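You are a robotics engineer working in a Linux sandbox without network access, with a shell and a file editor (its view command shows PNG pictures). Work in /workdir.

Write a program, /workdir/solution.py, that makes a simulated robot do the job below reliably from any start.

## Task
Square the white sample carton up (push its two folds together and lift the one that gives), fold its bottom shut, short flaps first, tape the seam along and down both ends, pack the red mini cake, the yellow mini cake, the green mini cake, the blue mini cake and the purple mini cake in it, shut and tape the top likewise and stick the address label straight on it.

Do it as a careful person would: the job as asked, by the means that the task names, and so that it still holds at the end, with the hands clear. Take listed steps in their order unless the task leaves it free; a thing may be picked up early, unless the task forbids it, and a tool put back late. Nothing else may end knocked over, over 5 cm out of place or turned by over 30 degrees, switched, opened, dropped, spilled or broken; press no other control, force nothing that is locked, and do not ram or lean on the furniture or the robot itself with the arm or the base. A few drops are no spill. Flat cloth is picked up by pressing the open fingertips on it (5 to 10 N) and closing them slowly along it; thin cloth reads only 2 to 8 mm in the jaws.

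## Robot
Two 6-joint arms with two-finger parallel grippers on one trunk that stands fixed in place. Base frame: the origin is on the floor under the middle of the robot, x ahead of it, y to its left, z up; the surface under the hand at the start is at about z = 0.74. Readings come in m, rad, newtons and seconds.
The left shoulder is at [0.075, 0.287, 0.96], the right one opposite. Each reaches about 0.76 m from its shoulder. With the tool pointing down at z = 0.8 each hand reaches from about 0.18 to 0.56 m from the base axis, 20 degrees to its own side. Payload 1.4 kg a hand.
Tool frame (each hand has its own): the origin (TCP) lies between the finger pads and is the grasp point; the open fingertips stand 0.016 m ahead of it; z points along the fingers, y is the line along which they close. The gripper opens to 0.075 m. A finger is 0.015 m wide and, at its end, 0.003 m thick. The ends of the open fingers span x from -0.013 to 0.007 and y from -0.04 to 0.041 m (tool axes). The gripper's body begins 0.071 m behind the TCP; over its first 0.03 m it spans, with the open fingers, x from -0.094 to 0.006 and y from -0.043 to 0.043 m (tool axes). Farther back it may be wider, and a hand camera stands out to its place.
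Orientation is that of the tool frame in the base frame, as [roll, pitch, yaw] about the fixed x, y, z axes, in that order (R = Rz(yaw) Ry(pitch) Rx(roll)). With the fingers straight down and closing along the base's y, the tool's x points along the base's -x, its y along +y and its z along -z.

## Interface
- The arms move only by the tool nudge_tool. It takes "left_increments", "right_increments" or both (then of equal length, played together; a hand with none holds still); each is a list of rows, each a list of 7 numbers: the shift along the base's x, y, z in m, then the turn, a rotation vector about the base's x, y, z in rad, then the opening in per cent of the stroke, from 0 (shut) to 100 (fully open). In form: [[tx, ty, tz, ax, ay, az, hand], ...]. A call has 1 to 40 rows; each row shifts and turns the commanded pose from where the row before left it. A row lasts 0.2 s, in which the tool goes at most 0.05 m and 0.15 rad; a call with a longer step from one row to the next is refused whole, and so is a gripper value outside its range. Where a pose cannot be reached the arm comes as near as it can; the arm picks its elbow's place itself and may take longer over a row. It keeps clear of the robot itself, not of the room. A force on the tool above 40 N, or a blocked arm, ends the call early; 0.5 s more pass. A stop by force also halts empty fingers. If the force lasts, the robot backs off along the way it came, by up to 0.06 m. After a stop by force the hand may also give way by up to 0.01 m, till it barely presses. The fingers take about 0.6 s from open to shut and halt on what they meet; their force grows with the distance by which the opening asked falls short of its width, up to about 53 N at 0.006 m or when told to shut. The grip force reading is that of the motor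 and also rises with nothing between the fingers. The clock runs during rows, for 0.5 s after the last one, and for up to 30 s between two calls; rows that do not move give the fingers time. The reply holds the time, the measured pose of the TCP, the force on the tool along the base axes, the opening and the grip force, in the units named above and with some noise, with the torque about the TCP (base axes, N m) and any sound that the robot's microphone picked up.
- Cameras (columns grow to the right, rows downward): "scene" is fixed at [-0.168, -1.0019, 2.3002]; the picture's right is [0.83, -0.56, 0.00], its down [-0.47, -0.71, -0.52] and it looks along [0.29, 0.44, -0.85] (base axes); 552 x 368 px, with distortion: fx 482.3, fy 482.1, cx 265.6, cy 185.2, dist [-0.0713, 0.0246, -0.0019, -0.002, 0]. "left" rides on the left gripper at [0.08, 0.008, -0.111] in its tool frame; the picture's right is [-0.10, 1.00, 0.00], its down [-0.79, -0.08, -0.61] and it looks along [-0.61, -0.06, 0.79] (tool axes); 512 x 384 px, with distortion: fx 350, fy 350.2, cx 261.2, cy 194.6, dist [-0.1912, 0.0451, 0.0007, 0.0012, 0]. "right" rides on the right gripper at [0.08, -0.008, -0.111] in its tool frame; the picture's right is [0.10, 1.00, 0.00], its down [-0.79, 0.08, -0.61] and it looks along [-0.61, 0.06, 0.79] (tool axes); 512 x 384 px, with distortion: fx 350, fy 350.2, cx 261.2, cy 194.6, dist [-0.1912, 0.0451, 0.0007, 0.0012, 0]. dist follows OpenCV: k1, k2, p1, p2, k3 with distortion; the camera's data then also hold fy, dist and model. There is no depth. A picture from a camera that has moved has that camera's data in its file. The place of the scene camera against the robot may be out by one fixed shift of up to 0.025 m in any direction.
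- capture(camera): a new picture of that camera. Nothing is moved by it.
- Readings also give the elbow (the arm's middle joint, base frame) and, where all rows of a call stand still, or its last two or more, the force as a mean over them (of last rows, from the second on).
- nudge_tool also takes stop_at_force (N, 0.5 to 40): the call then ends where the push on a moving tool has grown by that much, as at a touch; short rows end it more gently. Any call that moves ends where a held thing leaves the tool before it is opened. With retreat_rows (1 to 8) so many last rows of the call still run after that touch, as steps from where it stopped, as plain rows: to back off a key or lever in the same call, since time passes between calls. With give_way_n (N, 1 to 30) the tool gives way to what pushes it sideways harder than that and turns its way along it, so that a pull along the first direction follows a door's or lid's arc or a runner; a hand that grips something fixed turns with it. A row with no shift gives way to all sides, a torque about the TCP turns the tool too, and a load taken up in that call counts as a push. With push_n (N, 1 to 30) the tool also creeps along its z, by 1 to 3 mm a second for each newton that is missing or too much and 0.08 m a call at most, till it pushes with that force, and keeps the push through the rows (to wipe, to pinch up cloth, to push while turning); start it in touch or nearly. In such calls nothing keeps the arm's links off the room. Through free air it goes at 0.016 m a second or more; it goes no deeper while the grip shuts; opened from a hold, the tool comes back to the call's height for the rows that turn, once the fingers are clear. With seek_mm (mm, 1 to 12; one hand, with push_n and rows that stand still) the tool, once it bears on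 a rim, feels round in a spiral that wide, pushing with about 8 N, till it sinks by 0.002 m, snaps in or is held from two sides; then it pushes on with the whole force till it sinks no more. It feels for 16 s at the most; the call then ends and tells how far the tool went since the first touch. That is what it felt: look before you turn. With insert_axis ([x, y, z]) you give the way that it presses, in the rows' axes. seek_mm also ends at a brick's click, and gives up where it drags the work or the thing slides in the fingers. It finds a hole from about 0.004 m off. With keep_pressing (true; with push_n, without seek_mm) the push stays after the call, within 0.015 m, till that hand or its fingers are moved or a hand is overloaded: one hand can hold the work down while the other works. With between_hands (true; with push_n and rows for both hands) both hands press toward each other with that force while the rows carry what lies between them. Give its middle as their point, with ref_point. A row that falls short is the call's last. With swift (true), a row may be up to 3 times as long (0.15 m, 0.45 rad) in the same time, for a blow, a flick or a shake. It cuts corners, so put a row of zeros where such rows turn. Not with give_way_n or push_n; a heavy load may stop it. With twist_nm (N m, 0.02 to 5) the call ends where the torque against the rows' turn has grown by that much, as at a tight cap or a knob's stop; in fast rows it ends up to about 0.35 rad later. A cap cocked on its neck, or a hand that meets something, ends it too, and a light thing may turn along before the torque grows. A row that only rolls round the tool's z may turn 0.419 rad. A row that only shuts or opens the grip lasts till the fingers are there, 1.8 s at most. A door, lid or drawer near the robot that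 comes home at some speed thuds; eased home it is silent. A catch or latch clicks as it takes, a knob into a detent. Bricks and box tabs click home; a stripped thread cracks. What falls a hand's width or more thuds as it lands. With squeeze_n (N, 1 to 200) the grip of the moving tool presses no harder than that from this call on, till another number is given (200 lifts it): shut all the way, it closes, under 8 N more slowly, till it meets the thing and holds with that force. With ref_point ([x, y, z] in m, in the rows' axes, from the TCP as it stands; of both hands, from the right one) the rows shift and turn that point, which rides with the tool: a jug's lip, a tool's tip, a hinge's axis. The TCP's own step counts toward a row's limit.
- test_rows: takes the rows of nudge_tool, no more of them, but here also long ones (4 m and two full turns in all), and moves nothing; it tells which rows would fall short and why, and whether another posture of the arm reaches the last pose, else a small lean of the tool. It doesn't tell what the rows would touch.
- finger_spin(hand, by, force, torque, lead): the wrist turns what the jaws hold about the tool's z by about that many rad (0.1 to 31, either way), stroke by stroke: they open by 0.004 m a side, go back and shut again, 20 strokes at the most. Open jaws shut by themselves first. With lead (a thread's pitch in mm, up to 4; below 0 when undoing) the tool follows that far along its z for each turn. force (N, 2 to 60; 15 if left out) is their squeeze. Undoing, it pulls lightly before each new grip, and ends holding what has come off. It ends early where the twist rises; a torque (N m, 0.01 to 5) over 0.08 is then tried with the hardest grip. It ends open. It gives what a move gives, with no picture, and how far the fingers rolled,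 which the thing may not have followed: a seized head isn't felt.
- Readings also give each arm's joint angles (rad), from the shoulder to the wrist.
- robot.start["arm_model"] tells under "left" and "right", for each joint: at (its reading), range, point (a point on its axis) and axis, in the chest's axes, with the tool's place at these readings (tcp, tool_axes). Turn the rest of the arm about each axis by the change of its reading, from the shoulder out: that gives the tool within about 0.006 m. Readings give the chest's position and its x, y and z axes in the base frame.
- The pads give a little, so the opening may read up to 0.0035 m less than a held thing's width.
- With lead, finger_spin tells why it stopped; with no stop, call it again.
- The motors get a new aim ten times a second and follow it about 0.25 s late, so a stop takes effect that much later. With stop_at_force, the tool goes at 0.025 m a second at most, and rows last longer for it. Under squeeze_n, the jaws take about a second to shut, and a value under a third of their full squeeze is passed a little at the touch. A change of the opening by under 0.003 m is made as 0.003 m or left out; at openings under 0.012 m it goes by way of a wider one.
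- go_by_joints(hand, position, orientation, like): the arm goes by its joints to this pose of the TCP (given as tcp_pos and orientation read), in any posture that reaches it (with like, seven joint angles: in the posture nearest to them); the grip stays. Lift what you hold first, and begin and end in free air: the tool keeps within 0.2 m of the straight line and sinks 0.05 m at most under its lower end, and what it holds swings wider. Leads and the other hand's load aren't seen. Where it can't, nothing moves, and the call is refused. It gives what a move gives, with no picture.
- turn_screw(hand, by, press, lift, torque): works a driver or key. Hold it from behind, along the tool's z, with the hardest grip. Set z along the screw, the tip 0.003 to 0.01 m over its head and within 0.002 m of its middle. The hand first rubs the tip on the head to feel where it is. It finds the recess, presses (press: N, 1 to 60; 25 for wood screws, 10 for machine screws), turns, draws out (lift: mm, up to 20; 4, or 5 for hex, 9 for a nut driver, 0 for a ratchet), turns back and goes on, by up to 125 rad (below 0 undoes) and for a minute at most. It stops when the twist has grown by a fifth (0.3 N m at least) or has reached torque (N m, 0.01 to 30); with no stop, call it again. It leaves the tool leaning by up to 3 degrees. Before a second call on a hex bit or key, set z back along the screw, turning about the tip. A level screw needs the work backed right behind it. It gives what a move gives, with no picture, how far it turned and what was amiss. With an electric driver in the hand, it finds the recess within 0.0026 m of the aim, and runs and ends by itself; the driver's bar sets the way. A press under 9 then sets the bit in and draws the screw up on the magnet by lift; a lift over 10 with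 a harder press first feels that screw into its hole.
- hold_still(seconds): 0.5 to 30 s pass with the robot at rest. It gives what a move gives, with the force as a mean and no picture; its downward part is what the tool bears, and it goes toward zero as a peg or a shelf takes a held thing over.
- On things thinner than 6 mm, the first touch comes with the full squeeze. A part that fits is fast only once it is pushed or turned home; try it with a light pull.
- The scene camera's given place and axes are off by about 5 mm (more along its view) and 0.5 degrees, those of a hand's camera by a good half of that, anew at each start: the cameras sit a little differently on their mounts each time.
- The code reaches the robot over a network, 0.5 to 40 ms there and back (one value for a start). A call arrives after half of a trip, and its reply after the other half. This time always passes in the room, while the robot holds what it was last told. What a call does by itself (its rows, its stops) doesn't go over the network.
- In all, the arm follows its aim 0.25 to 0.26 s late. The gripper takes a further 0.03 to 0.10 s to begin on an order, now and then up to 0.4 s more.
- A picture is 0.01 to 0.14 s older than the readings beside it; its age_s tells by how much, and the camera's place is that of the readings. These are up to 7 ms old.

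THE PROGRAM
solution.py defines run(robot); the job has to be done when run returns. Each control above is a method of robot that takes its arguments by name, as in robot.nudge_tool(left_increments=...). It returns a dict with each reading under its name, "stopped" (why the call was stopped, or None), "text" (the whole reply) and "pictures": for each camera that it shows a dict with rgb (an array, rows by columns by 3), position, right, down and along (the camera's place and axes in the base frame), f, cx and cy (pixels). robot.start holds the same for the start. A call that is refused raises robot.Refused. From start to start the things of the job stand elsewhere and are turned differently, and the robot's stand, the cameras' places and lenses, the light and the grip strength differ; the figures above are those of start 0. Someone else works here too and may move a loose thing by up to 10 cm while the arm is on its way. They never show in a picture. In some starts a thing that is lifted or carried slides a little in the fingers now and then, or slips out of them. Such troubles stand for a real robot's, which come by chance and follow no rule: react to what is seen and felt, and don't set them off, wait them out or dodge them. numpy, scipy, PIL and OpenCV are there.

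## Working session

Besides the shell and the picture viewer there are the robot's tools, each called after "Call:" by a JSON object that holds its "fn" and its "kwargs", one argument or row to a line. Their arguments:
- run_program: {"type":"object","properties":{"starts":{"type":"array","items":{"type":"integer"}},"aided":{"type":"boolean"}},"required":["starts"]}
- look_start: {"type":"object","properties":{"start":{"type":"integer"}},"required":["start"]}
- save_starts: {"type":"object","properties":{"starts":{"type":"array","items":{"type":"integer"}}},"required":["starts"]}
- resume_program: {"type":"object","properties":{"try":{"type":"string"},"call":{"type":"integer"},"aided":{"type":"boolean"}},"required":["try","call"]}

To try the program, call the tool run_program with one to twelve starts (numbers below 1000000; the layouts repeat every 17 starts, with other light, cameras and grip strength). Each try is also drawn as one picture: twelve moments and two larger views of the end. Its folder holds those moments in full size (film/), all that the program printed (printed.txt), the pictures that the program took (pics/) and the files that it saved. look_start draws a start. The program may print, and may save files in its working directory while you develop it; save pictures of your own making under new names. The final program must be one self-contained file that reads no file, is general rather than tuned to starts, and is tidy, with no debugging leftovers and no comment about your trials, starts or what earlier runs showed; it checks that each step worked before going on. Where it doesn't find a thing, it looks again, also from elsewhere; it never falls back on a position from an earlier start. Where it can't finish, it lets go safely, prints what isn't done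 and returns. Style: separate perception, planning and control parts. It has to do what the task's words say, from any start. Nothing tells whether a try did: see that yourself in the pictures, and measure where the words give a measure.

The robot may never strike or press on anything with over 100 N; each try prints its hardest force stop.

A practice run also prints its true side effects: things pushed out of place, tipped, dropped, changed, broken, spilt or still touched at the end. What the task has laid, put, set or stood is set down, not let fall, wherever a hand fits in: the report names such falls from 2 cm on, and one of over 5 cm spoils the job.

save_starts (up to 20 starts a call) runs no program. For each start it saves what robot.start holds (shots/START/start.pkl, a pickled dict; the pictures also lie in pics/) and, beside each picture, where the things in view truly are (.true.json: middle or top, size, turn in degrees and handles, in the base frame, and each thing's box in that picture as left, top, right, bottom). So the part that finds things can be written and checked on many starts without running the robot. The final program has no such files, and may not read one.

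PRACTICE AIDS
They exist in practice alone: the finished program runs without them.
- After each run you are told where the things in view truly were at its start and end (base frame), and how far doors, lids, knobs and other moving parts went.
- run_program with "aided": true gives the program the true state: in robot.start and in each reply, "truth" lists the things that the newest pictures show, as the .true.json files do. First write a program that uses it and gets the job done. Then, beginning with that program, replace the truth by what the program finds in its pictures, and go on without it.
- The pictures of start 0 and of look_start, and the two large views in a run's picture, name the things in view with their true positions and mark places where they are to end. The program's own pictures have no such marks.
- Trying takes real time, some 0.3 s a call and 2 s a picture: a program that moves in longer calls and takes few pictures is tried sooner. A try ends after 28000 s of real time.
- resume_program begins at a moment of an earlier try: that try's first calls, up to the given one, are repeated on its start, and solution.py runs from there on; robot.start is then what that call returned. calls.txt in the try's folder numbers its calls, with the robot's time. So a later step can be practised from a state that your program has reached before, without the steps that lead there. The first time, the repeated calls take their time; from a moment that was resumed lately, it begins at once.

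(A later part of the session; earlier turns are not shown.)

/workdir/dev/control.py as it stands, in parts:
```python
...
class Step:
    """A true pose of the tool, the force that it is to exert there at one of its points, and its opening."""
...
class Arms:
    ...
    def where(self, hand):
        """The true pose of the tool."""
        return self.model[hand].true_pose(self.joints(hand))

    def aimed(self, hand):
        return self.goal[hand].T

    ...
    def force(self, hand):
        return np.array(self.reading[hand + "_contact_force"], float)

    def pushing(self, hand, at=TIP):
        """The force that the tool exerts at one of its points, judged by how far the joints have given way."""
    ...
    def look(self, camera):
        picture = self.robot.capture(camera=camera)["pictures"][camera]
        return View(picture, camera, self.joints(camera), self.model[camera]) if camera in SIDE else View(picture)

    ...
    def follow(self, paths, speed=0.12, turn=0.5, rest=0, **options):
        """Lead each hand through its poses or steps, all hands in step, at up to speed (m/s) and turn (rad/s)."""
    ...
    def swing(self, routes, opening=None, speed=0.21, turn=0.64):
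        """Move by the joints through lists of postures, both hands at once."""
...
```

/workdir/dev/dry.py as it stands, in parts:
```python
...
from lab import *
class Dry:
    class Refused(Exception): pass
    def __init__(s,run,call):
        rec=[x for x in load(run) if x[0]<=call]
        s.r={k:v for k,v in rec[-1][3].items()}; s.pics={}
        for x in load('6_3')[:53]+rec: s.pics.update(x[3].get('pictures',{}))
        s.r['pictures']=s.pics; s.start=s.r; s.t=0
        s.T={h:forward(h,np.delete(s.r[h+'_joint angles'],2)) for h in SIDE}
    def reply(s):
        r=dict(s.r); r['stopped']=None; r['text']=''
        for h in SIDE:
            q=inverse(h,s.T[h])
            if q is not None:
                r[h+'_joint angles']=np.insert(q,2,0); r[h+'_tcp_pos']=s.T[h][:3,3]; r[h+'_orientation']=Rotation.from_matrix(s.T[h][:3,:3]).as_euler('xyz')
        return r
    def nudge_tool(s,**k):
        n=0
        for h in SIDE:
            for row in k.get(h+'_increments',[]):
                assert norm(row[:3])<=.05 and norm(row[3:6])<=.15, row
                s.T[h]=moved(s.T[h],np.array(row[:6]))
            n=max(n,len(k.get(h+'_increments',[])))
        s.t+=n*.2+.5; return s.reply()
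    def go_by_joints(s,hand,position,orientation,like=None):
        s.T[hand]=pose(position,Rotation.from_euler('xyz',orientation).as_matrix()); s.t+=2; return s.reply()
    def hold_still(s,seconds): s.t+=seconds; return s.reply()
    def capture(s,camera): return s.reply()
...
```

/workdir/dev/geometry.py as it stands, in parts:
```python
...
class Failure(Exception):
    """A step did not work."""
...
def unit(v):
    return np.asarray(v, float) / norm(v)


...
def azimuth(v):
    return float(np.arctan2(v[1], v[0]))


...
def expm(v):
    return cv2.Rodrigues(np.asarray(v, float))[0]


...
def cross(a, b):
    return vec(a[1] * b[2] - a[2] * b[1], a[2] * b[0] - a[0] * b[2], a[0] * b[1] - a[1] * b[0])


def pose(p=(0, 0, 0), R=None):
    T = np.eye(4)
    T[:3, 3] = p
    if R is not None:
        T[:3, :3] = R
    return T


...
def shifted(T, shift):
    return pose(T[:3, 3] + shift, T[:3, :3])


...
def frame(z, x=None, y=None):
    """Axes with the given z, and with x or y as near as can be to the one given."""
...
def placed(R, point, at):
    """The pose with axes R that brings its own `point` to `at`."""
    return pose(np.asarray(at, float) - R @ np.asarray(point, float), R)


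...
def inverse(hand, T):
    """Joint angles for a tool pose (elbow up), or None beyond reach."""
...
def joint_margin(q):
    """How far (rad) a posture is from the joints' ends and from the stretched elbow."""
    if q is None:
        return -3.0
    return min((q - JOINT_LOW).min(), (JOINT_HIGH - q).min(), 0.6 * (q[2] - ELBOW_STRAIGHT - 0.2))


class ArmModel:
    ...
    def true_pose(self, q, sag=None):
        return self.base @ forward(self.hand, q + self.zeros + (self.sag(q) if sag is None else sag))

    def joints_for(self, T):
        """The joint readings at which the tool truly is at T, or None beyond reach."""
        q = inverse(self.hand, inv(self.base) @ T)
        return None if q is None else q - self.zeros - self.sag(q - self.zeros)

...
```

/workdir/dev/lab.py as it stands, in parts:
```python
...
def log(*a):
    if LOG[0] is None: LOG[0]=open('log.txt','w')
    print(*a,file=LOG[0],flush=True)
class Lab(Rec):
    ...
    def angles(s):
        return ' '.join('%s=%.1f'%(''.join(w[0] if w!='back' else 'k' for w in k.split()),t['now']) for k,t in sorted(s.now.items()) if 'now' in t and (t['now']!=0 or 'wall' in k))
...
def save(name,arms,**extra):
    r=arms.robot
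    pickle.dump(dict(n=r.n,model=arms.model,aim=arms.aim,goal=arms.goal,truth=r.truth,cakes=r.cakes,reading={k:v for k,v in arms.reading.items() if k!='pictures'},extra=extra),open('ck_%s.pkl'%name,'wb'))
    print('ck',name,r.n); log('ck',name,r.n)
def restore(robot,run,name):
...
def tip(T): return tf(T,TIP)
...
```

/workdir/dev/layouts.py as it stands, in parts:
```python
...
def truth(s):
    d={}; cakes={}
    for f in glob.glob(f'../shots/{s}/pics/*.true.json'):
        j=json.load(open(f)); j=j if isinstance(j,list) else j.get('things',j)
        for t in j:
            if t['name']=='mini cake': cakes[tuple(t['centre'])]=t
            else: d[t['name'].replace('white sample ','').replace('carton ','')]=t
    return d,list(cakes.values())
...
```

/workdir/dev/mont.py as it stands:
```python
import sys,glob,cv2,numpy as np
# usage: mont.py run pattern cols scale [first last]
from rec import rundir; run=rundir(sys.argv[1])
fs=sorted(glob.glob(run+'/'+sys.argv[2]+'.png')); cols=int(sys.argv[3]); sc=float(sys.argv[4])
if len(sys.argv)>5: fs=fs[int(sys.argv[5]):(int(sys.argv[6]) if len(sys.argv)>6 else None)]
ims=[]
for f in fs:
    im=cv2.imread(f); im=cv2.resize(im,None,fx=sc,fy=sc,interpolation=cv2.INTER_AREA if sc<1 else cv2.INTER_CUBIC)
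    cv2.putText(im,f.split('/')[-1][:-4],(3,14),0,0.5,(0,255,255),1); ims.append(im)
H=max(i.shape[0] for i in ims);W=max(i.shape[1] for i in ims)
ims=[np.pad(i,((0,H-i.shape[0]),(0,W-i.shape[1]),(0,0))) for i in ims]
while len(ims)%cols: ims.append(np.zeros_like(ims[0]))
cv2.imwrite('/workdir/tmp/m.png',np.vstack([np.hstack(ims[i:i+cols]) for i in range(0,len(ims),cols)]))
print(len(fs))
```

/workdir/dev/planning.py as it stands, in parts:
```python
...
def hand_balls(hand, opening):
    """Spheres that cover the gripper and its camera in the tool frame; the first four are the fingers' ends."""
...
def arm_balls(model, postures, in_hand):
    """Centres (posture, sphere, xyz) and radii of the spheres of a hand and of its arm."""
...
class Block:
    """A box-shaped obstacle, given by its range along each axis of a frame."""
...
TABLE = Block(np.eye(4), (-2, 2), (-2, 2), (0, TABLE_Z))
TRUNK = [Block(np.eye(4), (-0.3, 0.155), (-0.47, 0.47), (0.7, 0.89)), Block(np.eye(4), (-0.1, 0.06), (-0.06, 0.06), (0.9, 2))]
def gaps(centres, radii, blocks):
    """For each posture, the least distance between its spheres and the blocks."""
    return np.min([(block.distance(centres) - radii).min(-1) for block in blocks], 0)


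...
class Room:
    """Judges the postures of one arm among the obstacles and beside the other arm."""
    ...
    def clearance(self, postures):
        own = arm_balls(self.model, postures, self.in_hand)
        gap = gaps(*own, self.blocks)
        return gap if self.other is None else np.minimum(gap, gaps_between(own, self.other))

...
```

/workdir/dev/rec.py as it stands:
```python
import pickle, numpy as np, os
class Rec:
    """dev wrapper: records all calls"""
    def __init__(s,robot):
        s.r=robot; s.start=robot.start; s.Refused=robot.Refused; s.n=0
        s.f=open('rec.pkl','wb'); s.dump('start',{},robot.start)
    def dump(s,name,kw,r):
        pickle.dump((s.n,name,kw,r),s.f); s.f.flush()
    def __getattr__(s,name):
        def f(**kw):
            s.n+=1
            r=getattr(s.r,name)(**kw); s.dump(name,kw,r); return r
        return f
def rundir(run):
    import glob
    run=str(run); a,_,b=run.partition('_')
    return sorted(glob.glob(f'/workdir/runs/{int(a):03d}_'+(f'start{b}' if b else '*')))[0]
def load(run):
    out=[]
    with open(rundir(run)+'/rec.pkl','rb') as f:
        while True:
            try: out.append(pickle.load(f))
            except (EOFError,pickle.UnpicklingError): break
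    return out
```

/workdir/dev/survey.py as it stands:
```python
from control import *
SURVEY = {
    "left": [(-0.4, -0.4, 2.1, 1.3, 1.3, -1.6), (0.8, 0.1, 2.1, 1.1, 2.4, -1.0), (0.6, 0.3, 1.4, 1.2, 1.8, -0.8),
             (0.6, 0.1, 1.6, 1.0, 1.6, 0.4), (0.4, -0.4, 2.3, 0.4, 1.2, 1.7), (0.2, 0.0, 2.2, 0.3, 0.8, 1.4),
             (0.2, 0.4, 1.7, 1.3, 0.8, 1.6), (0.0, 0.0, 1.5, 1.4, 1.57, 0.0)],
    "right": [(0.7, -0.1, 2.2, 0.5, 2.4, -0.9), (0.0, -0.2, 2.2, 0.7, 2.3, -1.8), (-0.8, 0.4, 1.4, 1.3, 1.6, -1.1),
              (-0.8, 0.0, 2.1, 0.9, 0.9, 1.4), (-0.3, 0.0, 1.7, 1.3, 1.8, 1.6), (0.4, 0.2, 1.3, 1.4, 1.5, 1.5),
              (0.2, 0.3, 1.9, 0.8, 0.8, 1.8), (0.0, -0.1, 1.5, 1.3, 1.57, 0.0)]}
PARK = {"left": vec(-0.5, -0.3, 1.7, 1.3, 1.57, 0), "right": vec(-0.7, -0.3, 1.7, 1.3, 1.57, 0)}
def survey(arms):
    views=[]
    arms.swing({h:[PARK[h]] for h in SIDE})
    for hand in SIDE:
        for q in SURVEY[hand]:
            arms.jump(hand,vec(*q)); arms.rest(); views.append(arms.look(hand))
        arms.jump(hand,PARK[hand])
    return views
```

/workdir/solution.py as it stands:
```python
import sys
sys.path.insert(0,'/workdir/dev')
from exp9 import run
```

```bash
cd /workdir/dev; cat > things.py <<'EOF'
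from planning import *

LENGTH, WIDTH, HEIGHT, FLAP, CARD = 0.24, 0.17, 0.101, 0.085, 0.0035
SHORT_HEIGHT = HEIGHT - 2 * CARD


class Carton:
    """The squared carton. Its frame lies in its middle, x along the seam and z through one of the open ends."""

    def __init__(self, T, flaps=None):
        self.T = T
        self.flaps = dict(flaps or {(end, axis, side): 0.0 for end in (1, -1) for axis in (0, 1) for side in (1, -1)})

    def at(self, x, y, z):
        return tf(self.T, (x, y, z))

    def hinge(self, end, axis, side):
        """Frame on a flap's crease: x outward, z along the wall toward the flap."""
        outward, along = side * np.eye(3)[axis], end * EZ
        reach, height = ((LENGTH, SHORT_HEIGHT), (WIDTH, HEIGHT))[axis]
        return self.T @ pose(outward * reach / 2 + along * height / 2, frame(along, x=outward))

    def flap(self, key, angle=None):
        """The crease's frame, turned inward with its flap."""
        return self.hinge(*key) @ pose(R=ry(-(self.flaps[key] if angle is None else angle)))

    def blocks(self, without=()):
        blocks = []
        for key in self.flaps:
            half = (WIDTH, LENGTH)[key[1]] / 2
            if key[0] == 1:
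                blocks.append(Block(self.hinge(*key), (0, CARD), (-half, half), (-HEIGHT, 0)))
            if key not in without:
                blocks.append(Block(self.flap(key), (0, CARD), (-half, half), (0, FLAP)))
        return blocks


def upright_block(centre, half, top, yaw=0.0):
    return Block(pose((centre[0], centre[1], TABLE_Z), rz(yaw)), (-half[0], half[0]), (-half[1], half[1]), (0, top))
EOF
cat > mover.py <<'EOF'
from things import *
import itertools


class Mover(Arms):
    """Arms that find their own way among the known things."""

    def __init__(self, robot):
        super().__init__(robot)
        self.things = {"fixed": TRUNK + [TABLE]}
        self.held = {hand: np.zeros((0, 4)) for hand in SIDE}

    def blocks(self, without=()):
        return [block for name, thing in self.things.items() if name not in without
                for block in (thing.blocks() if hasattr(thing, "blocks") else thing)]

    def shape(self, hand, opening=None):
        return np.vstack([hand_balls(hand, self.goal[hand].opening if opening is None else opening), self.held[hand]])

    def posture(self, hand):
        return self.model[hand].joints_for(self.aimed(hand))

    def room(self, hand, opening=None, without=(), alone=False):
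        other = OTHER[hand]
        return Room(self.model[hand], self.shape(hand, opening), self.blocks(without),
                    None if alone else arm_balls(self.model[other], self.posture(other), self.shape(other)))

    def travel(self, hand, target, opening=None, **options):
        """Move to a posture or pose, round whatever is in the way."""
        q = self.model[hand].joints_for(target) if np.ndim(target) == 2 else target
        if q is None:
            raise Failure("a pose is beyond the reach of the %s arm" % hand)
        route = self.room(hand, max(self.goal[hand].opening, opening or 0)).route(self.posture(hand), q)
        if route is None:
            raise Failure("the %s arm has no free way" % hand)
        return self.swing({hand: route}, None if opening is None else {hand: opening}, **options)

    def merit(self, hand, poses, opening=None, without=(), touching=None, alone=True, floor=-1.0):
        """How roomy poses are: the least of joint margin (rad) and clearance (dm). The fingers' ends may touch."""
        model, postures, merit = self.model[hand], [], 9
        for T in poses:
            q = inverse(hand, inv(model.base) @ T)
            merit = min(merit, joint_margin(None if q is None else q - model.zeros))
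            if merit <= floor:
                return merit
            postures.append(q - model.zeros)
        room = self.room(hand, opening, without, alone)
        room.in_hand = room.in_hand[6:]
        merit = min(merit, 10 * room.clearance(postures).min())
        if touching:
            centres, radii = arm_balls(model, postures, room.in_hand)
            merit = min(merit, 0.05 + 20 * min(gaps(centres[k:k + 1], radii, blocks)[0] for k, blocks in enumerate(touching)))
        return merit


def best(options, judge):
    """The option with the highest merit; judge(option, floor) may give up once it falls below the floor."""
    choice, top = None, -1.0
    for option in options:
        merit = judge(option, top)
        if merit > top:
            choice, top = option, merit
    return choice, top
EOF
cat > lab2.py <<'EOF'
from lab import *
from mover import *
def mover(robot,run,name):
    r,a,extra=restore(robot,run,name)
    a.__class__=Mover; a.things=extra.get('things') or {"fixed": TRUNK + [TABLE]}; a.held=extra.get('held') or {hand: np.zeros((0, 4)) for hand in SIDE}
    if 'things' not in extra:
        import layouts
        t=layouts.truth(int(run.split('_')[1]))
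        for k,c in enumerate(x for x in t if x['name']=='mini cake'): a.things['cake%d'%k]=[upright_block(c['centre'],(.025,.025),.04)]
        for x in t:
            if x['name']=='label feeder': a.things['feeder']=[upright_block(x['centre'],(.06,.085),.078,x['yaw']*DEG)]
            if x['name']=='red tape gun': a.things['gun']=[upright_block(x['centre'],(.155,.063),.06,x['yaw']*DEG)]
    return r,a,extra
def keep(name,arms,**extra): save(name,arms,things=arms.things,held=arms.held,**extra)
def true_carton(r):
    """frame with z toward the top end; flaps' angles"""
    n=r.now; P=[];Q=[]
    loc={'left':-EX,'right':EX,'front':EY,'back':-EY}
    for k,t in n.items():
        w=k.split()
        if k=='carton': P.append(EY*(.085+.00175)); Q.append(t['centre'])
        elif w[-1]=='flap':
            ax=w[0] in('front','back'); P.append(loc[w[0]]*(.085 if ax else .12)+EZ*(1 if w[1]=='top' else -1)*(.0505 if ax else .047)); Q.append(t['pivot'])
        elif w[-1]=='wall': P.append(loc[w[0]]*((.085 if w[0]=='back' else .12)+.00175)); Q.append(t['centre'])
    P,Q=np.array(P),np.array(Q); R=Rotation.align_vectors(Q-Q.mean(0),P-P.mean(0))[0].as_matrix()
    c=Carton(pose(Q.mean(0)-R@P.mean(0),R))
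    for k,t in r.truth.items():
        w=k.split()
        if w[-1]=='flap': c.flaps[(1 if w[1]=='top' else -1,int(w[0] in('front','back')),int(loc[w[0]].sum()))]=t['now']*DEG
    return c
def upended(c,up=EZ):
    """same carton with z up and x to the right"""
    sz=1 if c.T[:3,2]@up>0 else -1; sx=1 if c.T[1,0]<0 else -1; s=(sx,sx*sz,sz)
    return Carton(c.T@pose(R=np.diag(s).astype(float)),{(e*sz,a,d*s[a]):v for (e,a,d),v in c.flaps.items()})
def cstate(r):
    c=true_carton(r); return '[%d] %s c=%s yaw %.0f z=%s'%(r.n,r.angles(),c.T[:3,3],azimuth(c.T[:3,0])/DEG,c.T[:3,2].round(2))
EOF
cat layouts.py | head -14
cat > exp10.py <<'EOF'
from lab2 import *
def tumble(arms,r,carton,centre,yaw,rest,squeeze=10):
    T0=carton.T; u=T0[:3,0]*np.sign(-T0[1,0]); u=unit(u*vec(1,1,0)); c0=T0[:3,3]; y0=azimuth(u); c1=vec(*centre,TABLE_Z+rest)
    def box(t):
        R=rz((yaw-y0)*t)@expm(-u*t*PI/2)@T0[:3,:3]; c=c0+(c1-c0)*t
        low=min((b.T[:3,3]-c0)@(R@T0[:3,:3].T)[2]-np.abs((R@T0[:3,:3].T@b.T[:3,:3])[2])@b.half for b in carton.blocks())
        c[2]=TABLE_Z-low+.02
        return pose(c,R)
    boxes=[box(t) for t in np.linspace(0,1,10)]; boxes=[T0]+boxes+[pose(c1,boxes[-1][:3,:3])]
    touching=[Carton(B,carton.flaps).blocks() for B in boxes]
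    grips={}
    for h in SIDE:
        n=SIDE[h]*u
        def grip(o):
            a,b,p=np.radians(o); z=np.cos(a)*(np.cos(b)*cross(EZ,u)-np.sin(b)*EZ)+np.sin(a)*n
            return inv(T0)@placed(frame(z,x=n)@rz(p),TIP,c0-n*.1245)
        o,m=best(itertools.product((35,45,55,65),range(0,50,10),(0,45,-45,90,-90)),lambda o,f: arms.merit(h,[B@grip(o) for B in boxes],0,('carton',),touching,floor=f))
        log(h,o,m); grips[h]=grip(o)
    inward=lambda h,B: B[:3,:3]@T0[:3,:3].T@u*SIDE[h]
    S=lambda h,B,F,out=0: Step(shifted(B@grips[h],-out*inward(h,B)),F*inward(h,B))
    for h in SIDE: arms.travel(h,S(h,T0,0,.03).T,0)
    arms.follow({h:[S(h,T0,0,.002),S(h,T0,squeeze)] for h in SIDE},speed=.05); log('squeezed',cstate(r),[arms.pushing(h).round(1) for h in SIDE])
    for part in (boxes[1:2],boxes[2:6],boxes[6:11],boxes[11:]):
        arms.follow({h:[S(h,B,squeeze) for B in part] for h in SIDE},speed=.08,turn=.4); arms.look('scene'); log(cstate(r),'plan',part[-1][:3,3],part[-1][:3,2].round(2),[arms.pushing(h).round(1) for h in SIDE])
    arms.follow({h:[S(h,boxes[-1],0),S(h,boxes[-1],0,.03)] for h in SIDE},speed=.05)
    arms.look('scene'); log('free',cstate(r))
def run(robot):
    r,arms,_=mover(robot,'20_3','square'); arms.look('scene')
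    c=arms.things['carton']=true_carton(r); log(cstate(r))
    tumble(arms,r,c,(.38,-.19),-95*DEG,.1355)
    arms.things['carton']=upended(true_carton(r))
    keep('stood',arms)
EOF
sed -i 's/exp9/exp10/' ../solution.py; python dry.py exp10 20_3 141; cat ../tmp/dry/log.txt | head -5
```

```text
from lab import *
import glob
def truth(s):
    d={}; cakes={}
    for f in glob.glob(f'../shots/{s}/pics/*.true.json'):
        j=json.load(open(f)); j=j if isinstance(j,list) else j.get('things',j)
        for t in j:
            if t['name']=='mini cake': cakes[tuple(t['centre'])]=t
            else: d[t['name'].replace('white sample ','').replace('carton ','')]=t
    return d,list(cakes.values())
if __name__=='__main__':
  ims=[]
  for s in range(17):
    st=pickle.load(open(f'../shots/{s}/start.pkl','rb')); v=View(st['pictures']['scene'])
TEXT 139 
TEXT 140 
TEXT 141 
[141] ktf=0.5 kw=74.8 fbf=0.5 lw=105.2 rbf=0.2 rw=105.2 [0.374, -0.223, 0.742] yaw -90.0 tilt 0
ck square 141Traceback (most recent call last):
  File "/workdir/dev/dry.py", line 32, in <module>
    d=Dry(sys.argv[2],int(sys.argv[3])); importlib.import_module(sys.argv[1]).run(d); print('dry ok, %.0f s'%d.t)
  File "/workdir/dev/dry.py", line 11, in __init__
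    s.T={h:forward(h,np.delete(s.r[h+'_joint angles'],2)) for h in SIDE}
                               ~~~^^^^^^^^^^^^^^^^^^^
KeyError: 'left_joint angles'
```

```bash
cd /workdir/dev; sed -i "s#'\.\./shots#'/workdir/shots#g" layouts.py; python - <<'EOF'
s=open('dry.py').read()
s=s.replace("s.r={k:v for k,v in rec[-1][3].items()}; s.pics={}","s.r={k:v for x in rec for k,v in x[3].items()}; s.pics={}")
s=s.replace("rec=[x for x in load(run) if x[0]<=call]","al=load(run); rec=al[:1]+al[1:][:call-first(run)]")
s=s.replace("class Dry:","def first(run):\n    al=load(run); return al[1][0]-1\nclass Dry:")
open('dry.py','w').write(s)
s=open('lab2.py').read()
a=s.index("        t=layouts.truth"); b=s.index("    return r,a,extra")
s=s[:a]+"""        _,cakes=layouts.truth(int(run.split('_')[1]))
        for k,c in enumerate(cakes): a.things['cake%d'%k]=[upright_block(c['centre'],(.025,.025),.04)]
        x=r.truth['label feeder']; a.things['feeder']=[upright_block(x['centre'],(.06,.085),.078,x['yaw']*DEG)]
        x=r.truth['red tape gun']; a.things['gun']=[upright_block(x['centre'],(.155,.063),.06,x['yaw']*DEG)]
"""+s[b:]
open('lab2.py','w').write(s)
EOF
python dry.py exp10 20_3 141; grep -v TEXT ../tmp/dry/log.txt | head -5
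```

```text
ck stood 155
dry ok, 16 s
[142] kw=86.9 ltf=1.3 lw=93.1 rbf=0.2 rw=93.1 c=[ 0.374 -0.219  0.828] yaw -90 z=[ 1.   -0.01  0.  ]
left (45, 30, 45) 0.39966531365209623
right (35, 10, -45) 0.15018492040174547
squeezed [145] kw=86.9 ltf=1.3 lw=93.1 rbf=0.2 rw=93.1 c=[ 0.374 -0.219  0.828] yaw -90 z=[ 1.   -0.01  0.  ] [array([-0.9,  2.3,  0.9]), array([2.4, 0.4, 1.5])]
[147] kw=86.9 ltf=1.3 lw=93.1 rbf=0.2 rw=93.1 c=[ 0.374 -0.219  0.828] yaw -90 z=[ 1.   -0.01  0.  ] plan [ 0.374 -0.219  0.85 ] [ 1.   -0.01  0.  ] [array([-1. ,  2.3,  0.9]), array([2.3, 0.4, 1.4])]
```

Call:
{"fn": "resume_program", "kwargs": {
  "try": "020_start3",
  "call": 141,
  "aided": true
}}

```text
start 3: the program ran to its end; ended at 165 s after 14 calls; force stops 0; side effects: so carton back is still touched; picture: runs/021_start3/film.png
truly, at the start (base frame, m): white sample carton middle [0.372, -0.214, 0.742], turned -88.0 degrees; mini cake middle [0.294, 0.19, 0.76], turned 18.0 degrees; white sample carton inside top [0.327, -0.216, 0.828], turned -88.0 degrees; mini cake middle [0.327, 0.031, 0.76], turned -106.0 degrees; mini cake middle [0.42, -0.016, 0.76], turned -171.0 degrees; mini cake middle [0.541, -0.087, 0.76], turned 9.0 degrees; mini cake middle [0.376, 0.221, 0.76], turned -108.0 degrees; address label middle [0.537, 0.071, 0.815], turned -88.0 degrees; white sample carton left bottom flap middle [0.28, -0.183, 0.749], turned to 0.0 degrees (shut 90.0, open 0.0); white sample carton left wall middle [0.37, -0.179, 0.749], turned to 2.0 degrees (shut 90.0, open 0.0); white sample carton front bottom flap middle [0.278, -0.218, 0.742], turned to 0.0 degrees (shut 90.0, open 0.0); white sample carton left top flap middle [0.46, -0.175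, 0.749], turned to 0.0 degrees (shut 90.0, open 0.0); white sample carton front top flap middle [0.465, -0.21, 0.742], turned to 0.0 degrees (shut 90.0, open 0.0); white sample carton back bottom flap middle [0.285, -0.388, 0.752], turned to 0.0 degrees (shut 90.0, open 0.0); white sample carton back wall middle [0.379, -0.384, 0.752], turned to 178.0 degrees (shut 90.0, open 0.0); white sample carton right bottom flap middle [0.29, -0.423, 0.745], turned to -0.0 degrees (shut 90.0, open 0.0)
truly, at the end (base frame, m): white sample carton middle [0.357, -0.141, 0.742], turned -93.0 degrees; mini cake middle [0.327, 0.031, 0.76], turned -106.0 degrees; mini cake middle [0.419, 0.004, 0.76], turned -173.0 degrees; mini cake middle [0.541, -0.087, 0.76], turned 9.0 degrees; mini cake middle [0.376, 0.221, 0.76], turned -108.0 degrees; address label middle [0.537, 0.071, 0.815], turned -88.0 degrees; white sample carton right wall middle [0.348, -0.315, 0.81], turned to 52.4 degrees (shut 90.0, open 0.0); white sample carton left wall middle [0.361, -0.072, 0.812], turned to 52.4 degrees (shut 90.0, open 0.0); white sample carton back wall middle [0.352, -0.245, 0.88], turned to 127.6 degrees (shut 90.0, open 0.0); white sample carton left top flap middle [0.451, -0.077, 0.812], turned to 1.3 degrees (shut 90.0, open 0.0); white sample carton right top flap middle [0.438, -0.319, 0.81], turned to 0.0 degrees (shut 90.0, open 0.0); white sample carton back top flap middle [0.446, -0.25, 0.88], turned to 0.5 degrees (shut 90.0, open 0.0); white sample carton right bottom flap middle [0.259, -0.31, 0.81], turned to 0.2 degrees (shut 90.0, open 0.0); white sample carton back bottom flap middle [0.258, -0.24, 0.88], turned to 0.0 degrees (shut 90.0, open 0.0); white sample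 carton left bottom flap middle [0.271, -0.067, 0.812], turned to 0.0 degrees (shut 90.0, open 0.0); label feeder middle [0.563, 0.072, 0.777], turned -88.0 degrees
truly, parts that move: white sample carton left bottom flap turns from 90 (shut) to 0 (open) degrees: 0 at the start, 0 to 0 on the way, 0 at the end; white sample carton left wall turns from 90 (shut) to 0 (open) degrees: 2 at the start, 2 to 105.2 on the way, 52.4 at the end; white sample carton front bottom flap turns from 90 (shut) to 0 (open) degrees: 0 at the start, 0 to 0.5 on the way, 0.4 at the end; white sample carton left top flap turns from 90 (shut) to 0 (open) degrees: 0 at the start, 0 to 1.3 on the way, 1.3 at the end; white sample carton front top flap turns from 90 (shut) to 0 (open) degrees: 0 at the start, 0 to 0 on the way, 0 at the end; white sample carton back bottom flap turns from 90 (shut) to 0 (open) degrees: 0 at the start, 0 to 0 on the way, 0 at the end; white sample carton back wall turns from 90 (shut) to 0 (open) degrees: 178 at the start, 74.8 to 178 on the way, 127.6 at the end; white sample carton right bottom flap turns from 90 (shut) to 0 (open) degrees: -0 at the start, -0 to 0.2 on the way, 0.2 at the end
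ck stood 155
```

```bash
cd /workdir/dev; cat ../runs/021_start3/log.txt; python mont.py 21 'pics/*scene' 3 0.9 -6
```

```text
[142] kw=86.9 ltf=1.3 lw=93.1 rbf=0.2 rw=93.1 c=[ 0.374 -0.219  0.828] yaw -90 z=[ 1.   -0.01  0.  ]
left (45, 30, 45) 0.39966531365209623
right (35, 10, -45) 0.15018492040174547
squeezed [145] kw=95.2 fbf=0.5 ltf=1.3 lw=84.9 rbf=0.2 rw=84.9 c=[ 0.374 -0.217  0.828] yaw -91 z=[ 1.   -0.01 -0.  ] [array([  2.8, -14.1,  -2.3]), array([ 2.9, 10.7, -0.3])]
[147] ktf=0.5 kw=134.3 fbf=0.5 ltf=1.3 lw=45.7 rbf=0.2 rw=45.7 c=[ 0.363 -0.206  0.834] yaw -93 z=[ 1.   -0.05 -0.05] plan [ 0.374 -0.219  0.85 ] [ 1.   -0.01  0.  ] [array([ 0.3, -6. ,  0. ]), array([-0.1,  4.9,  0.9])]
[149] ktf=0.5 kw=97.5 ltf=1.3 lw=82.5 rbf=0.2 rw=82.5 c=[ 0.358 -0.16   0.828] yaw -93 z=[ 1.   -0.05 -0.  ] plan [ 0.377 -0.206  0.916] [ 0.77 -0.03 -0.64] [array([-0.2,  0.3, -0.1]), array([ 0.7,  0.8, -1.1])]
[151] ktf=0.5 kw=97.8 fbf=0.4 ltf=1.3 lw=82.3 rbf=0.2 rw=82.3 c=[ 0.358 -0.16   0.828] yaw -93 z=[ 1.   -0.05 -0.  ] plan [ 0.38  -0.19   0.896] [ 0. -0. -1.] [array([ 0.4,  1. , -0.9]), array([-0.2,  0.9, -1. ])]
[153] ktf=0.5 kw=97.8 fbf=0.4 ltf=1.3 lw=82.2 rbf=0.2 rw=82.2 c=[ 0.358 -0.16   0.828] yaw -93 z=[ 1.   -0.05 -0.  ] plan [ 0.38  -0.19   0.875] [ 0. -0. -1.] [array([ 1.2, -2. , -3.7]), array([ 0.1,  4.6, -6.7])]
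free [155] ktf=0.5 kw=127.6 ltf=1.3 lw=52.4 rbf=0.2 rw=52.4 c=[ 0.354 -0.201  0.808] yaw -93 z=[ 1.   -0.05 -0.  ]
ck stood 155
6
```

View /workdir/tmp/m.png

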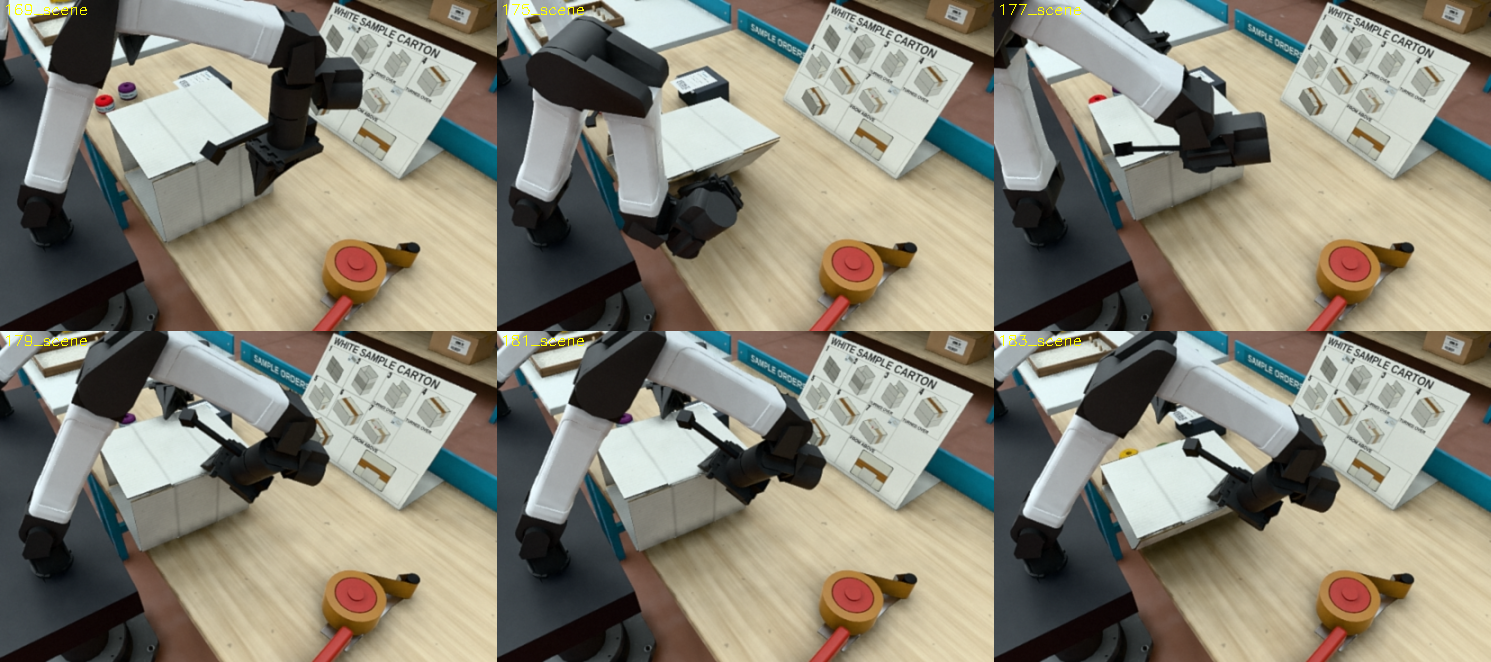

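```bash
cd /workdir/dev; python - <<'EOF'
s=open('exp10.py').read()
s=s.replace("itertools.product((35,45,55,65),range(0,50,10),(0,45,-45,90,-90))","itertools.product(range(35,75,5),range(0,40,5),(0,180))").replace("for B in boxes],0,('carton',)","for B in boxes],STROKE,('carton',)").replace("S(h,T0,0,.03).T,0)","S(h,T0,0,.03).T,STROKE)").replace("squeeze=10","squeeze=8").replace("c0-n*.1245","c0-n*.126")
open('exp10.py','w').write(s)
EOF
python dry.py exp10 20_3 141; grep -v TEXT ../tmp/dry/log.txt | head -3
```

```text
ck stood 155
dry ok, 18 s
[142] kw=86.9 ltf=1.3 lw=93.1 rbf=0.2 rw=93.1 c=[ 0.374 -0.219  0.828] yaw -90 z=[ 1.   -0.01  0.  ]
left (55, 35, 180) 0.35328860904872506
right (40, 10, 0) 0.16843573838294174
```

Call:
{"fn": "resume_program", "kwargs": {
  "try": "020_start3",
  "call": 141,
  "aided": true
}}

```text
start 3: the program ran to its end; ended at 167 s after 14 calls; force stops 0; side effects: so carton left top is still touched; so carton front bottom is still touched; picture: runs/022_start3/film.png
truly, at the start (base frame, m): white sample carton middle [0.372, -0.214, 0.742], turned -88.0 degrees; mini cake middle [0.294, 0.19, 0.76], turned 18.0 degrees; white sample carton inside top [0.327, -0.216, 0.828], turned -88.0 degrees; mini cake middle [0.327, 0.031, 0.76], turned -106.0 degrees; mini cake middle [0.42, -0.016, 0.76], turned -171.0 degrees; mini cake middle [0.541, -0.087, 0.76], turned 9.0 degrees; mini cake middle [0.376, 0.221, 0.76], turned -108.0 degrees; address label middle [0.537, 0.071, 0.815], turned -88.0 degrees; white sample carton left bottom flap middle [0.28, -0.183, 0.749], turned to 0.0 degrees (shut 90.0, open 0.0); white sample carton left wall middle [0.37, -0.179, 0.749], turned to 2.0 degrees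 (shut 90.0, open 0.0); white sample carton front bottom flap middle [0.278, -0.218, 0.742], turned to 0.0 degrees (shut 90.0, open 0.0); white sample carton left top flap middle [0.46, -0.175, 0.749], turned to 0.0 degrees (shut 90.0, open 0.0); white sample carton front top flap middle [0.465, -0.21, 0.742], turned to 0.0 degrees (shut 90.0, open 0.0); white sample carton back bottom flap middle [0.285, -0.388, 0.752], turned to 0.0 degrees (shut 90.0, open 0.0); white sample carton back wall middle [0.379, -0.384, 0.752], turned to 178.0 degrees (shut 90.0, open 0.0); white sample carton right bottom flap middle [0.29, -0.423, 0.745], turned to -0.0 degrees (shut 90.0, open 0.0)
truly, at the end (base frame, m): mini cake middle [0.324, 0.033, 0.76], turned -102.0 degrees; mini cake middle [0.396, 0.098, 0.76], turned 130.0 degrees; mini cake middle [0.541, -0.087, 0.76], turned 9.0 degrees; mini cake middle [0.376, 0.221, 0.76], turned -108.0 degrees; address label middle [0.537, 0.071, 0.815], turned -88.0 degrees; white sample carton left top flap middle [0.393, -0.008, 0.832], turned to 0.0 degrees (shut 90.0, open 0.0); white sample carton left wall middle [0.31, -0.02, 0.862], turned to 40.1 degrees (shut 90.0, open 0.0); white sample carton right wall middle [0.331, -0.259, 0.827], turned to 40.1 degrees (shut 90.0, open 0.0); white sample carton back wall middle [0.346, -0.209, 0.889], turned to 139.9 degrees (shut 90.0, open 0.0); white sample carton right top flap middle [0.414, -0.247, 0.797], turned to 0.2 degrees (shut 90.0, open 0.0); white sample carton right bottom flap middle [0.247, -0.271, 0.858], turned to 0.5 degrees (shut 90.0, open 0.0); white sample carton back top flap middle [0.433, -0.197, 0.857], turned to 0.5 degrees (shut 90.0, open 0.0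); white sample carton back bottom flap middle [0.259, -0.221, 0.921], turned to 0.0 degrees (shut 90.0, open 0.0); white sample carton left bottom flap middle [0.226, -0.032, 0.893], turned to 0.0 degrees (shut 90.0, open 0.0); white sample carton front bottom flap middle [0.207, -0.083, 0.833], turned to 0.4 degrees (shut 90.0, open 0.0); label feeder middle [0.563, 0.072, 0.777], turned -88.0 degrees
truly, parts that move: white sample carton left bottom flap turns from 90 (shut) to 0 (open) degrees: 0 at the start, 0 to 0 on the way, 0 at the end; white sample carton left wall turns from 90 (shut) to 0 (open) degrees: 2 at the start, 2 to 105.2 on the way, 40.1 at the end; white sample carton front bottom flap turns from 90 (shut) to 0 (open) degrees: 0 at the start, 0 to 0.5 on the way, 0.4 at the end; white sample carton left top flap turns from 90 (shut) to 0 (open) degrees: 0 at the start, -1.6 to 1.3 on the way, 0 at the end; white sample carton front top flap turns from 90 (shut) to 0 (open) degrees: 0 at the start, 0 to 3.6 on the way, 2.1 at the end; white sample carton back bottom flap turns from 90 (shut) to 0 (open) degrees: 0 at the start, 0 to 0 on the way, 0 at the end; white sample carton back wall turns from 90 (shut) to 0 (open) degrees: 178 at the start, 74.8 to 178 on the way, 139.9 at the end; white sample carton right bottom flap turns from 90 (shut) to 0 (open) degrees: -0 at the start, -0 to 0.5 on the way, 0.5 at the end
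ck stood 155
```

```bash
cd /workdir/dev; cat ../runs/022_start3/log.txt; python mont.py 22 'pics/*scene' 3 0.9 -6
```

```text
[142] kw=86.9 ltf=1.3 lw=93.1 rbf=0.2 rw=93.1 c=[ 0.374 -0.219  0.828] yaw -90 z=[ 1.   -0.01  0.  ]
left (55, 35, 180) 0.35328860904872506
right (40, 10, 0) 0.16843573838294174
squeezed [145] kw=90.3 fbf=0.4 ltf=1.3 lw=89.7 rbf=0.2 rw=89.7 c=[ 0.374 -0.218  0.829] yaw -90 z=[1. 0. 0.] [array([ 1.9, -9.3, -1.2]), array([ 0.5,  8.8, -1.5])]
[147] ktf=0.5 kw=90.8 fbf=0.4 ltf=1.3 lw=89.2 rbf=0.2 rw=89.2 c=[ 0.374 -0.216  0.829] yaw -91 z=[ 1.   -0.01  0.  ] plan [ 0.374 -0.219  0.85 ] [ 1.   -0.01  0.  ] [array([-2.1, -4.6,  1.7]), array([ 0.5,  8.2, -0.9])]
[149] kw=129.1 ltf=1.3 lw=50.9 rbf=0.2 rw=50.9 c=[ 0.363 -0.176  0.855] yaw -89 z=[ 0.98  0.02 -0.21] plan [ 0.377 -0.206  0.916] [ 0.77 -0.03 -0.64] [array([-0. , -2. , -0.2]), array([0.4, 2.8, 0.2])]
[151] ktf=0.5 kw=142.7 ftf=2.2 ltf=-0.2 lw=37.3 rbf=0.2 rw=37.3 c=[ 0.34  -0.137  0.87 ] yaw -95 z=[ 0.74  0.08 -0.66] plan [ 0.38  -0.19   0.896] [ 0. -0. -1.] [array([-0.5,  0.6, -0.7]), array([-0.1,  1.5, -0.4])]
[153] ktf=0.5 kw=148.3 ftf=3.6 ltf=-1.6 lw=31.7 rbf=0.4 rw=31.7 c=[ 0.338 -0.133  0.863] yaw -94 z=[ 0.75  0.1  -0.65] plan [ 0.38  -0.19   0.875] [ 0. -0. -1.] [array([-0.3,  0.1, -0.8]), array([ 0.9,  2.4, -2.5])]
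free [155] ktf=0.5 kw=139.9 fbf=0.4 lw=40.1 rbf=0.5 rtf=0.2 rw=40.1 c=[ 0.319 -0.143  0.842] yaw -92 z=[ 0.92  0.11 -0.38]
ck stood 155
6
```

View /workdir/tmp/m.png

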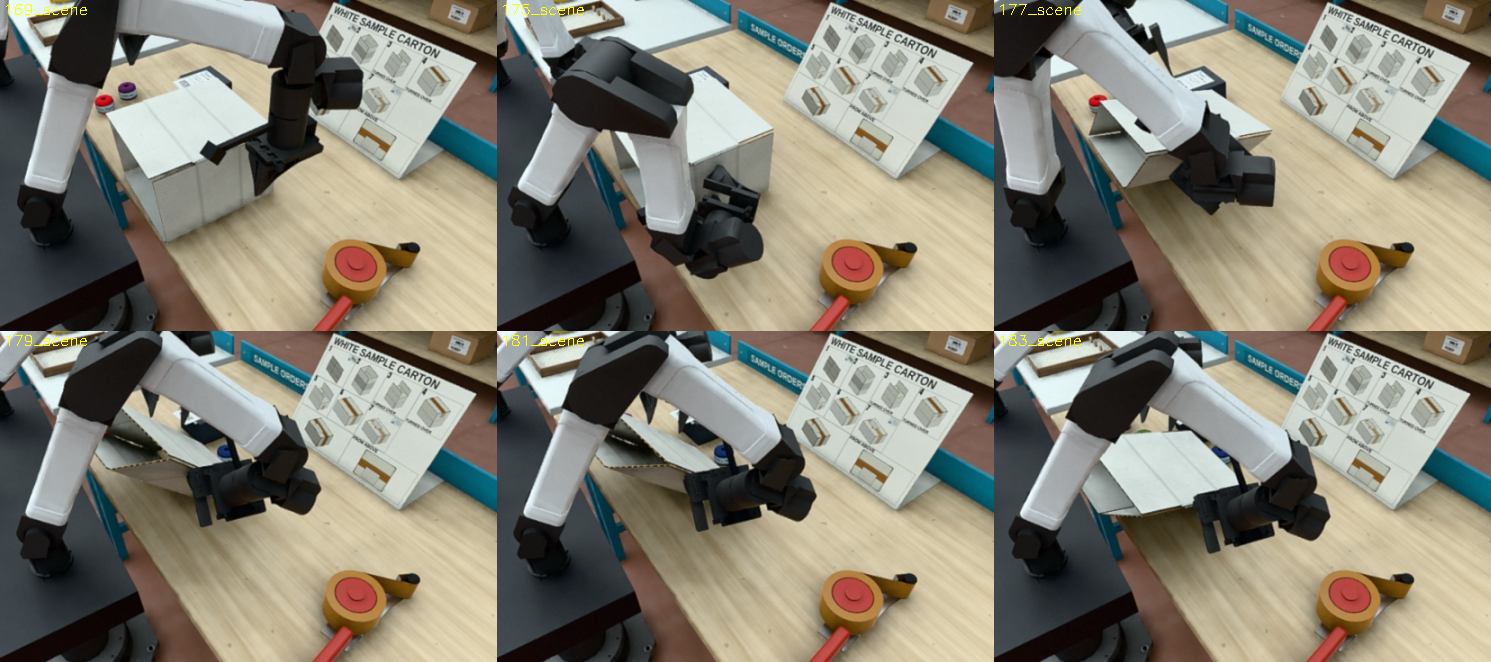

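```bash
cd /workdir/dev; python - <<'EOF'
from lab2 import *
d=pickle.load(open(rundir('22_3')+'/ck_stood.pkl','rb'))
for n,name,kw,r in load('22_3'):
    if name=='nudge_tool':
        print(n,len(kw.get('left_increments',[])),len(kw.get('right_increments',[])),r['stopped'])
        for h in SIDE:
            T=d['model'][h].true_pose(np.delete(r[h+'_joint angles'],2))
            print('  ',h,tf(T,[[0,-.039,.016],[0,.039,.016]]).round(3).tolist(),r[h+'_contact_force'],r[h+'_grip_width'],np.sum(kw.get(h+'_increments',[[0]*7]),0)[:6].round(3))
EOF
```

```text
143 19 0 None
   left [[0.355, -0.064, 0.8], [0.4, -0.063, 0.864]] [-0.1, 0.4, 4.9] 0.0749 [-0.016 -0.188 -0.052  0.384 -2.03  -1.038]
   right [[0.375, -0.505, 0.916], [0.375, -0.427, 0.917]] [4.2, -2.6, 1.5] 0.0 [0 0 0 0 0 0]
144 0 14 None
   left [[0.354, -0.064, 0.8], [0.399, -0.064, 0.864]] [0.2, 0.0, 2.5] 0.0749 [0 0 0 0 0 0]
   right [[0.369, -0.377, 0.791], [0.382, -0.376, 0.868]] [0.1, -0.7, 2.3] 0.0749 [-0.01   0.083 -0.11   1.316 -0.725 -0.803]
145 6 6 None
   left [[0.35, -0.095, 0.802], [0.395, -0.095, 0.866]] [-1.6, 11.0, 0.1] 0.0749 [-0.019 -0.061  0.027 -0.094 -0.029 -0.128]
   right [[0.366, -0.344, 0.794], [0.378, -0.345, 0.871]] [-0.2, -6.0, 0.2] 0.0749 [-0.011  0.051  0.005  0.089  0.018  0.066]
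146 2 2 None
   left [[0.349, -0.093, 0.811], [0.394, -0.095, 0.875]] [0.7, 6.4, -3.4] 0.0749 [-0.     0.001  0.021  0.002  0.001 -0.   ]
   right [[0.365, -0.343, 0.811], [0.378, -0.344, 0.888]] [2.7, -6.7, -2.8] 0.0749 [ 0.001 -0.     0.021 -0.001 -0.001  0.   ]
148 9 9 None
   left [[0.335, -0.099, 0.925], [0.408, -0.107, 0.949]] [-0.8, 0.9, 0.1] 0.0749 [ 0.027  0.013  0.066  0.093  0.644 -0.112]
   right [[0.333, -0.314, 0.893], [0.394, -0.318, 0.941]] [-1.1, -1.5, -2.6] 0.0749 [ 0.003  0.015  0.077  0.002  0.724 -0.003]
150 11 11 None
   left [[0.353, -0.084, 0.936], [0.418, -0.098, 0.896]] [-5.1, 1.1, 1.5] 0.0749 [ 0.021  0.022 -0.047  0.15   0.861 -0.124]
   right [[0.33, -0.294, 0.916], [0.407, -0.3, 0.902]] [-5.2, 2.2, -1.0] 0.0749 [ 0.013  0.014 -0.009  0.032  0.866  0.002]
152 2 2 None
   left [[0.353, -0.084, 0.918], [0.418, -0.098, 0.878]] [3.2, -2.0, 0.3] 0.0749 [ 0.    -0.    -0.019 -0.001 -0.001 -0.   ]
   right [[0.329, -0.293, 0.904], [0.405, -0.299, 0.89]] [-0.1, 0.1, 2.5] 0.0749 [-0.001  0.    -0.02   0.001  0.001 -0.   ]
154 6 6 None
   left [[0.361, -0.034, 0.894], [0.424, -0.04, 0.849]] [4.6, -1.3, 0.5] 0.0749 [ 0.01   0.055 -0.016  0.106  0.033  0.053]
   right [[0.329, -0.341, 0.885], [0.406, -0.348, 0.872]] [-3.3, 3.5, 0.2] 0.0749 [-0.001 -0.05  -0.012 -0.092 -0.029  0.01 ]
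```

```bash
cd /workdir/dev; cat > exp11.py <<'EOF'
from lab2 import *
def run(robot):
    r,arms,_=mover(robot,'20_3','square'); arms.look('scene')
    c=arms.things['carton']=true_carton(r); log(cstate(r))
    h='right'
    for name,z,x,op in (('down',vec(0,0,-1),-EX,0),('flat side',vec(.7,0,-1),-EX,0),('back',vec(0,.6,-1),-EX,0),('open flat side',vec(.7,0,-1),-EX,STROKE)):
        T=lambda y,zz=.741: placed(frame(z,x=x),TIP,(.42,y,zz))
        arms.travel(h,T(-.45,.78),op)
        for F,zz in ((0,.755),(15,.741)):
            arms.go(h,Step(T(-.45,zz)),Step(T(-.45,zz),-F*EZ),speed=.05)
            for y in (-.49,-.41,-.45):
                arms.go(h,Step(T(y,zz),-F*EZ),speed=.04); log(name,F,y,tip(arms.where(h)),arms.pushing(h).round(1),arms.force(h))
        arms.go(h,T(-.45),T(-.45,.78))
EOF
sed -i 's/exp10/exp11/' ../solution.py; python dry.py exp11 20_3 141
```

```text
dry ok, 74 s
```

Call:
{"fn": "resume_program", "kwargs": {
  "try": "020_start3",
  "call": 141,
  "aided": true
}}

```text
start 3: the program ran to its end; ended at 224 s after 41 calls; force stops 0; side effects: none; picture: runs/023_start3/film.png
truly, at the start (base frame, m): white sample carton middle [0.372, -0.214, 0.742], turned -88.0 degrees; mini cake middle [0.294, 0.19, 0.76], turned 18.0 degrees; white sample carton inside top [0.327, -0.216, 0.828], turned -88.0 degrees; mini cake middle [0.327, 0.031, 0.76], turned -106.0 degrees; mini cake middle [0.42, -0.016, 0.76], turned -171.0 degrees; mini cake middle [0.541, -0.087, 0.76], turned 9.0 degrees; mini cake middle [0.376, 0.221, 0.76], turned -108.0 degrees; address label middle [0.537, 0.071, 0.815], turned -88.0 degrees; white sample carton left bottom flap middle [0.28, -0.183, 0.749], turned to 0.0 degrees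 (shut 90.0, open 0.0); white sample carton left wall middle [0.37, -0.179, 0.749], turned to 2.0 degrees (shut 90.0, open 0.0); white sample carton front bottom flap middle [0.278, -0.218, 0.742], turned to 0.0 degrees (shut 90.0, open 0.0); white sample carton left top flap middle [0.46, -0.175, 0.749], turned to 0.0 degrees (shut 90.0, open 0.0); white sample carton front top flap middle [0.465, -0.21, 0.742], turned to 0.0 degrees (shut 90.0, open 0.0); white sample carton back bottom flap middle [0.285, -0.388, 0.752], turned to 0.0 degrees (shut 90.0, open 0.0); white sample carton back wall middle [0.379, -0.384, 0.752], turned to 178.0 degrees (shut 90.0, open 0.0); white sample carton right bottom flap middle [0.29, -0.423, 0.745], turned to -0.0 degrees (shut 90.0, open 0.0)
truly, at the end (base frame, m): white sample carton middle [0.374, -0.223, 0.742], turned -90.0 degrees; mini cake middle [0.294, 0.19, 0.76], turned 18.0 degrees; mini cake middle [0.327, 0.031, 0.76], turned -106.0 degrees; mini cake middle [0.42, -0.014, 0.76], turned -170.0 degrees; mini cake middle [0.541, -0.087, 0.76], turned 9.0 degrees; mini cake middle [0.376, 0.221, 0.76], turned -108.0 degrees; address label middle [0.537, 0.071, 0.815], turned -88.0 degrees; white sample carton right wall middle [0.373, -0.34, 0.829], turned to 93.1 degrees (shut 90.0, open 0.0); white sample carton right top flap middle [0.463, -0.341, 0.828], turned to 0.0 degrees (shut 90.0, open 0.0); white sample carton right bottom flap middle [0.283, -0.34, 0.828], turned to 0.2 degrees (shut 90.0, open 0.0); red tape gun middle [0.459, -0.624, 0.769], turned 12.0 degrees; label feeder middle [0.563, 0.072, 0.777], turned -88.0 degrees; white sample carton front top flap middle [0.467, -0.224, 0.742],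 turned to 0.0 degrees (shut 90.0, open 0.0); white sample carton left wall middle [0.374, -0.097, 0.828], turned to 93.1 degrees (shut 90.0, open 0.0); white sample carton left top flap middle [0.464, -0.098, 0.829], turned to 1.3 degrees (shut 90.0, open 0.0); white sample carton left bottom flap middle [0.285, -0.096, 0.828], turned to -0.0 degrees (shut 90.0, open 0.0)
truly, parts that move: white sample carton left bottom flap turns from 90 (shut) to 0 (open) degrees: 0 at the start, 0 to 0 on the way, -0 at the end; white sample carton left wall turns from 90 (shut) to 0 (open) degrees: 2 at the start, 2 to 105.2 on the way, 93.1 at the end; white sample carton front bottom flap turns from 90 (shut) to 0 (open) degrees: 0 at the start, 0 to 0.5 on the way, 0.5 at the end; white sample carton left top flap turns from 90 (shut) to 0 (open) degrees: 0 at the start, 0 to 1.3 on the way, 1.3 at the end; white sample carton front top flap turns from 90 (shut) to 0 (open) degrees: 0 at the start, 0 to 0 on the way, 0 at the end; white sample carton back bottom flap turns from 90 (shut) to 0 (open) degrees: 0 at the start, 0 to 0 on the way, 0 at the end; white sample carton back wall turns from 90 (shut) to 0 (open) degrees: 178 at the start, 74.8 to 178 on the way, 86.9 at the end; white sample carton right bottom flap turns from 90 (shut) to 0 (open) degrees: -0 at the start, -0 to 0.2 on the way, 0.2 at the end
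```

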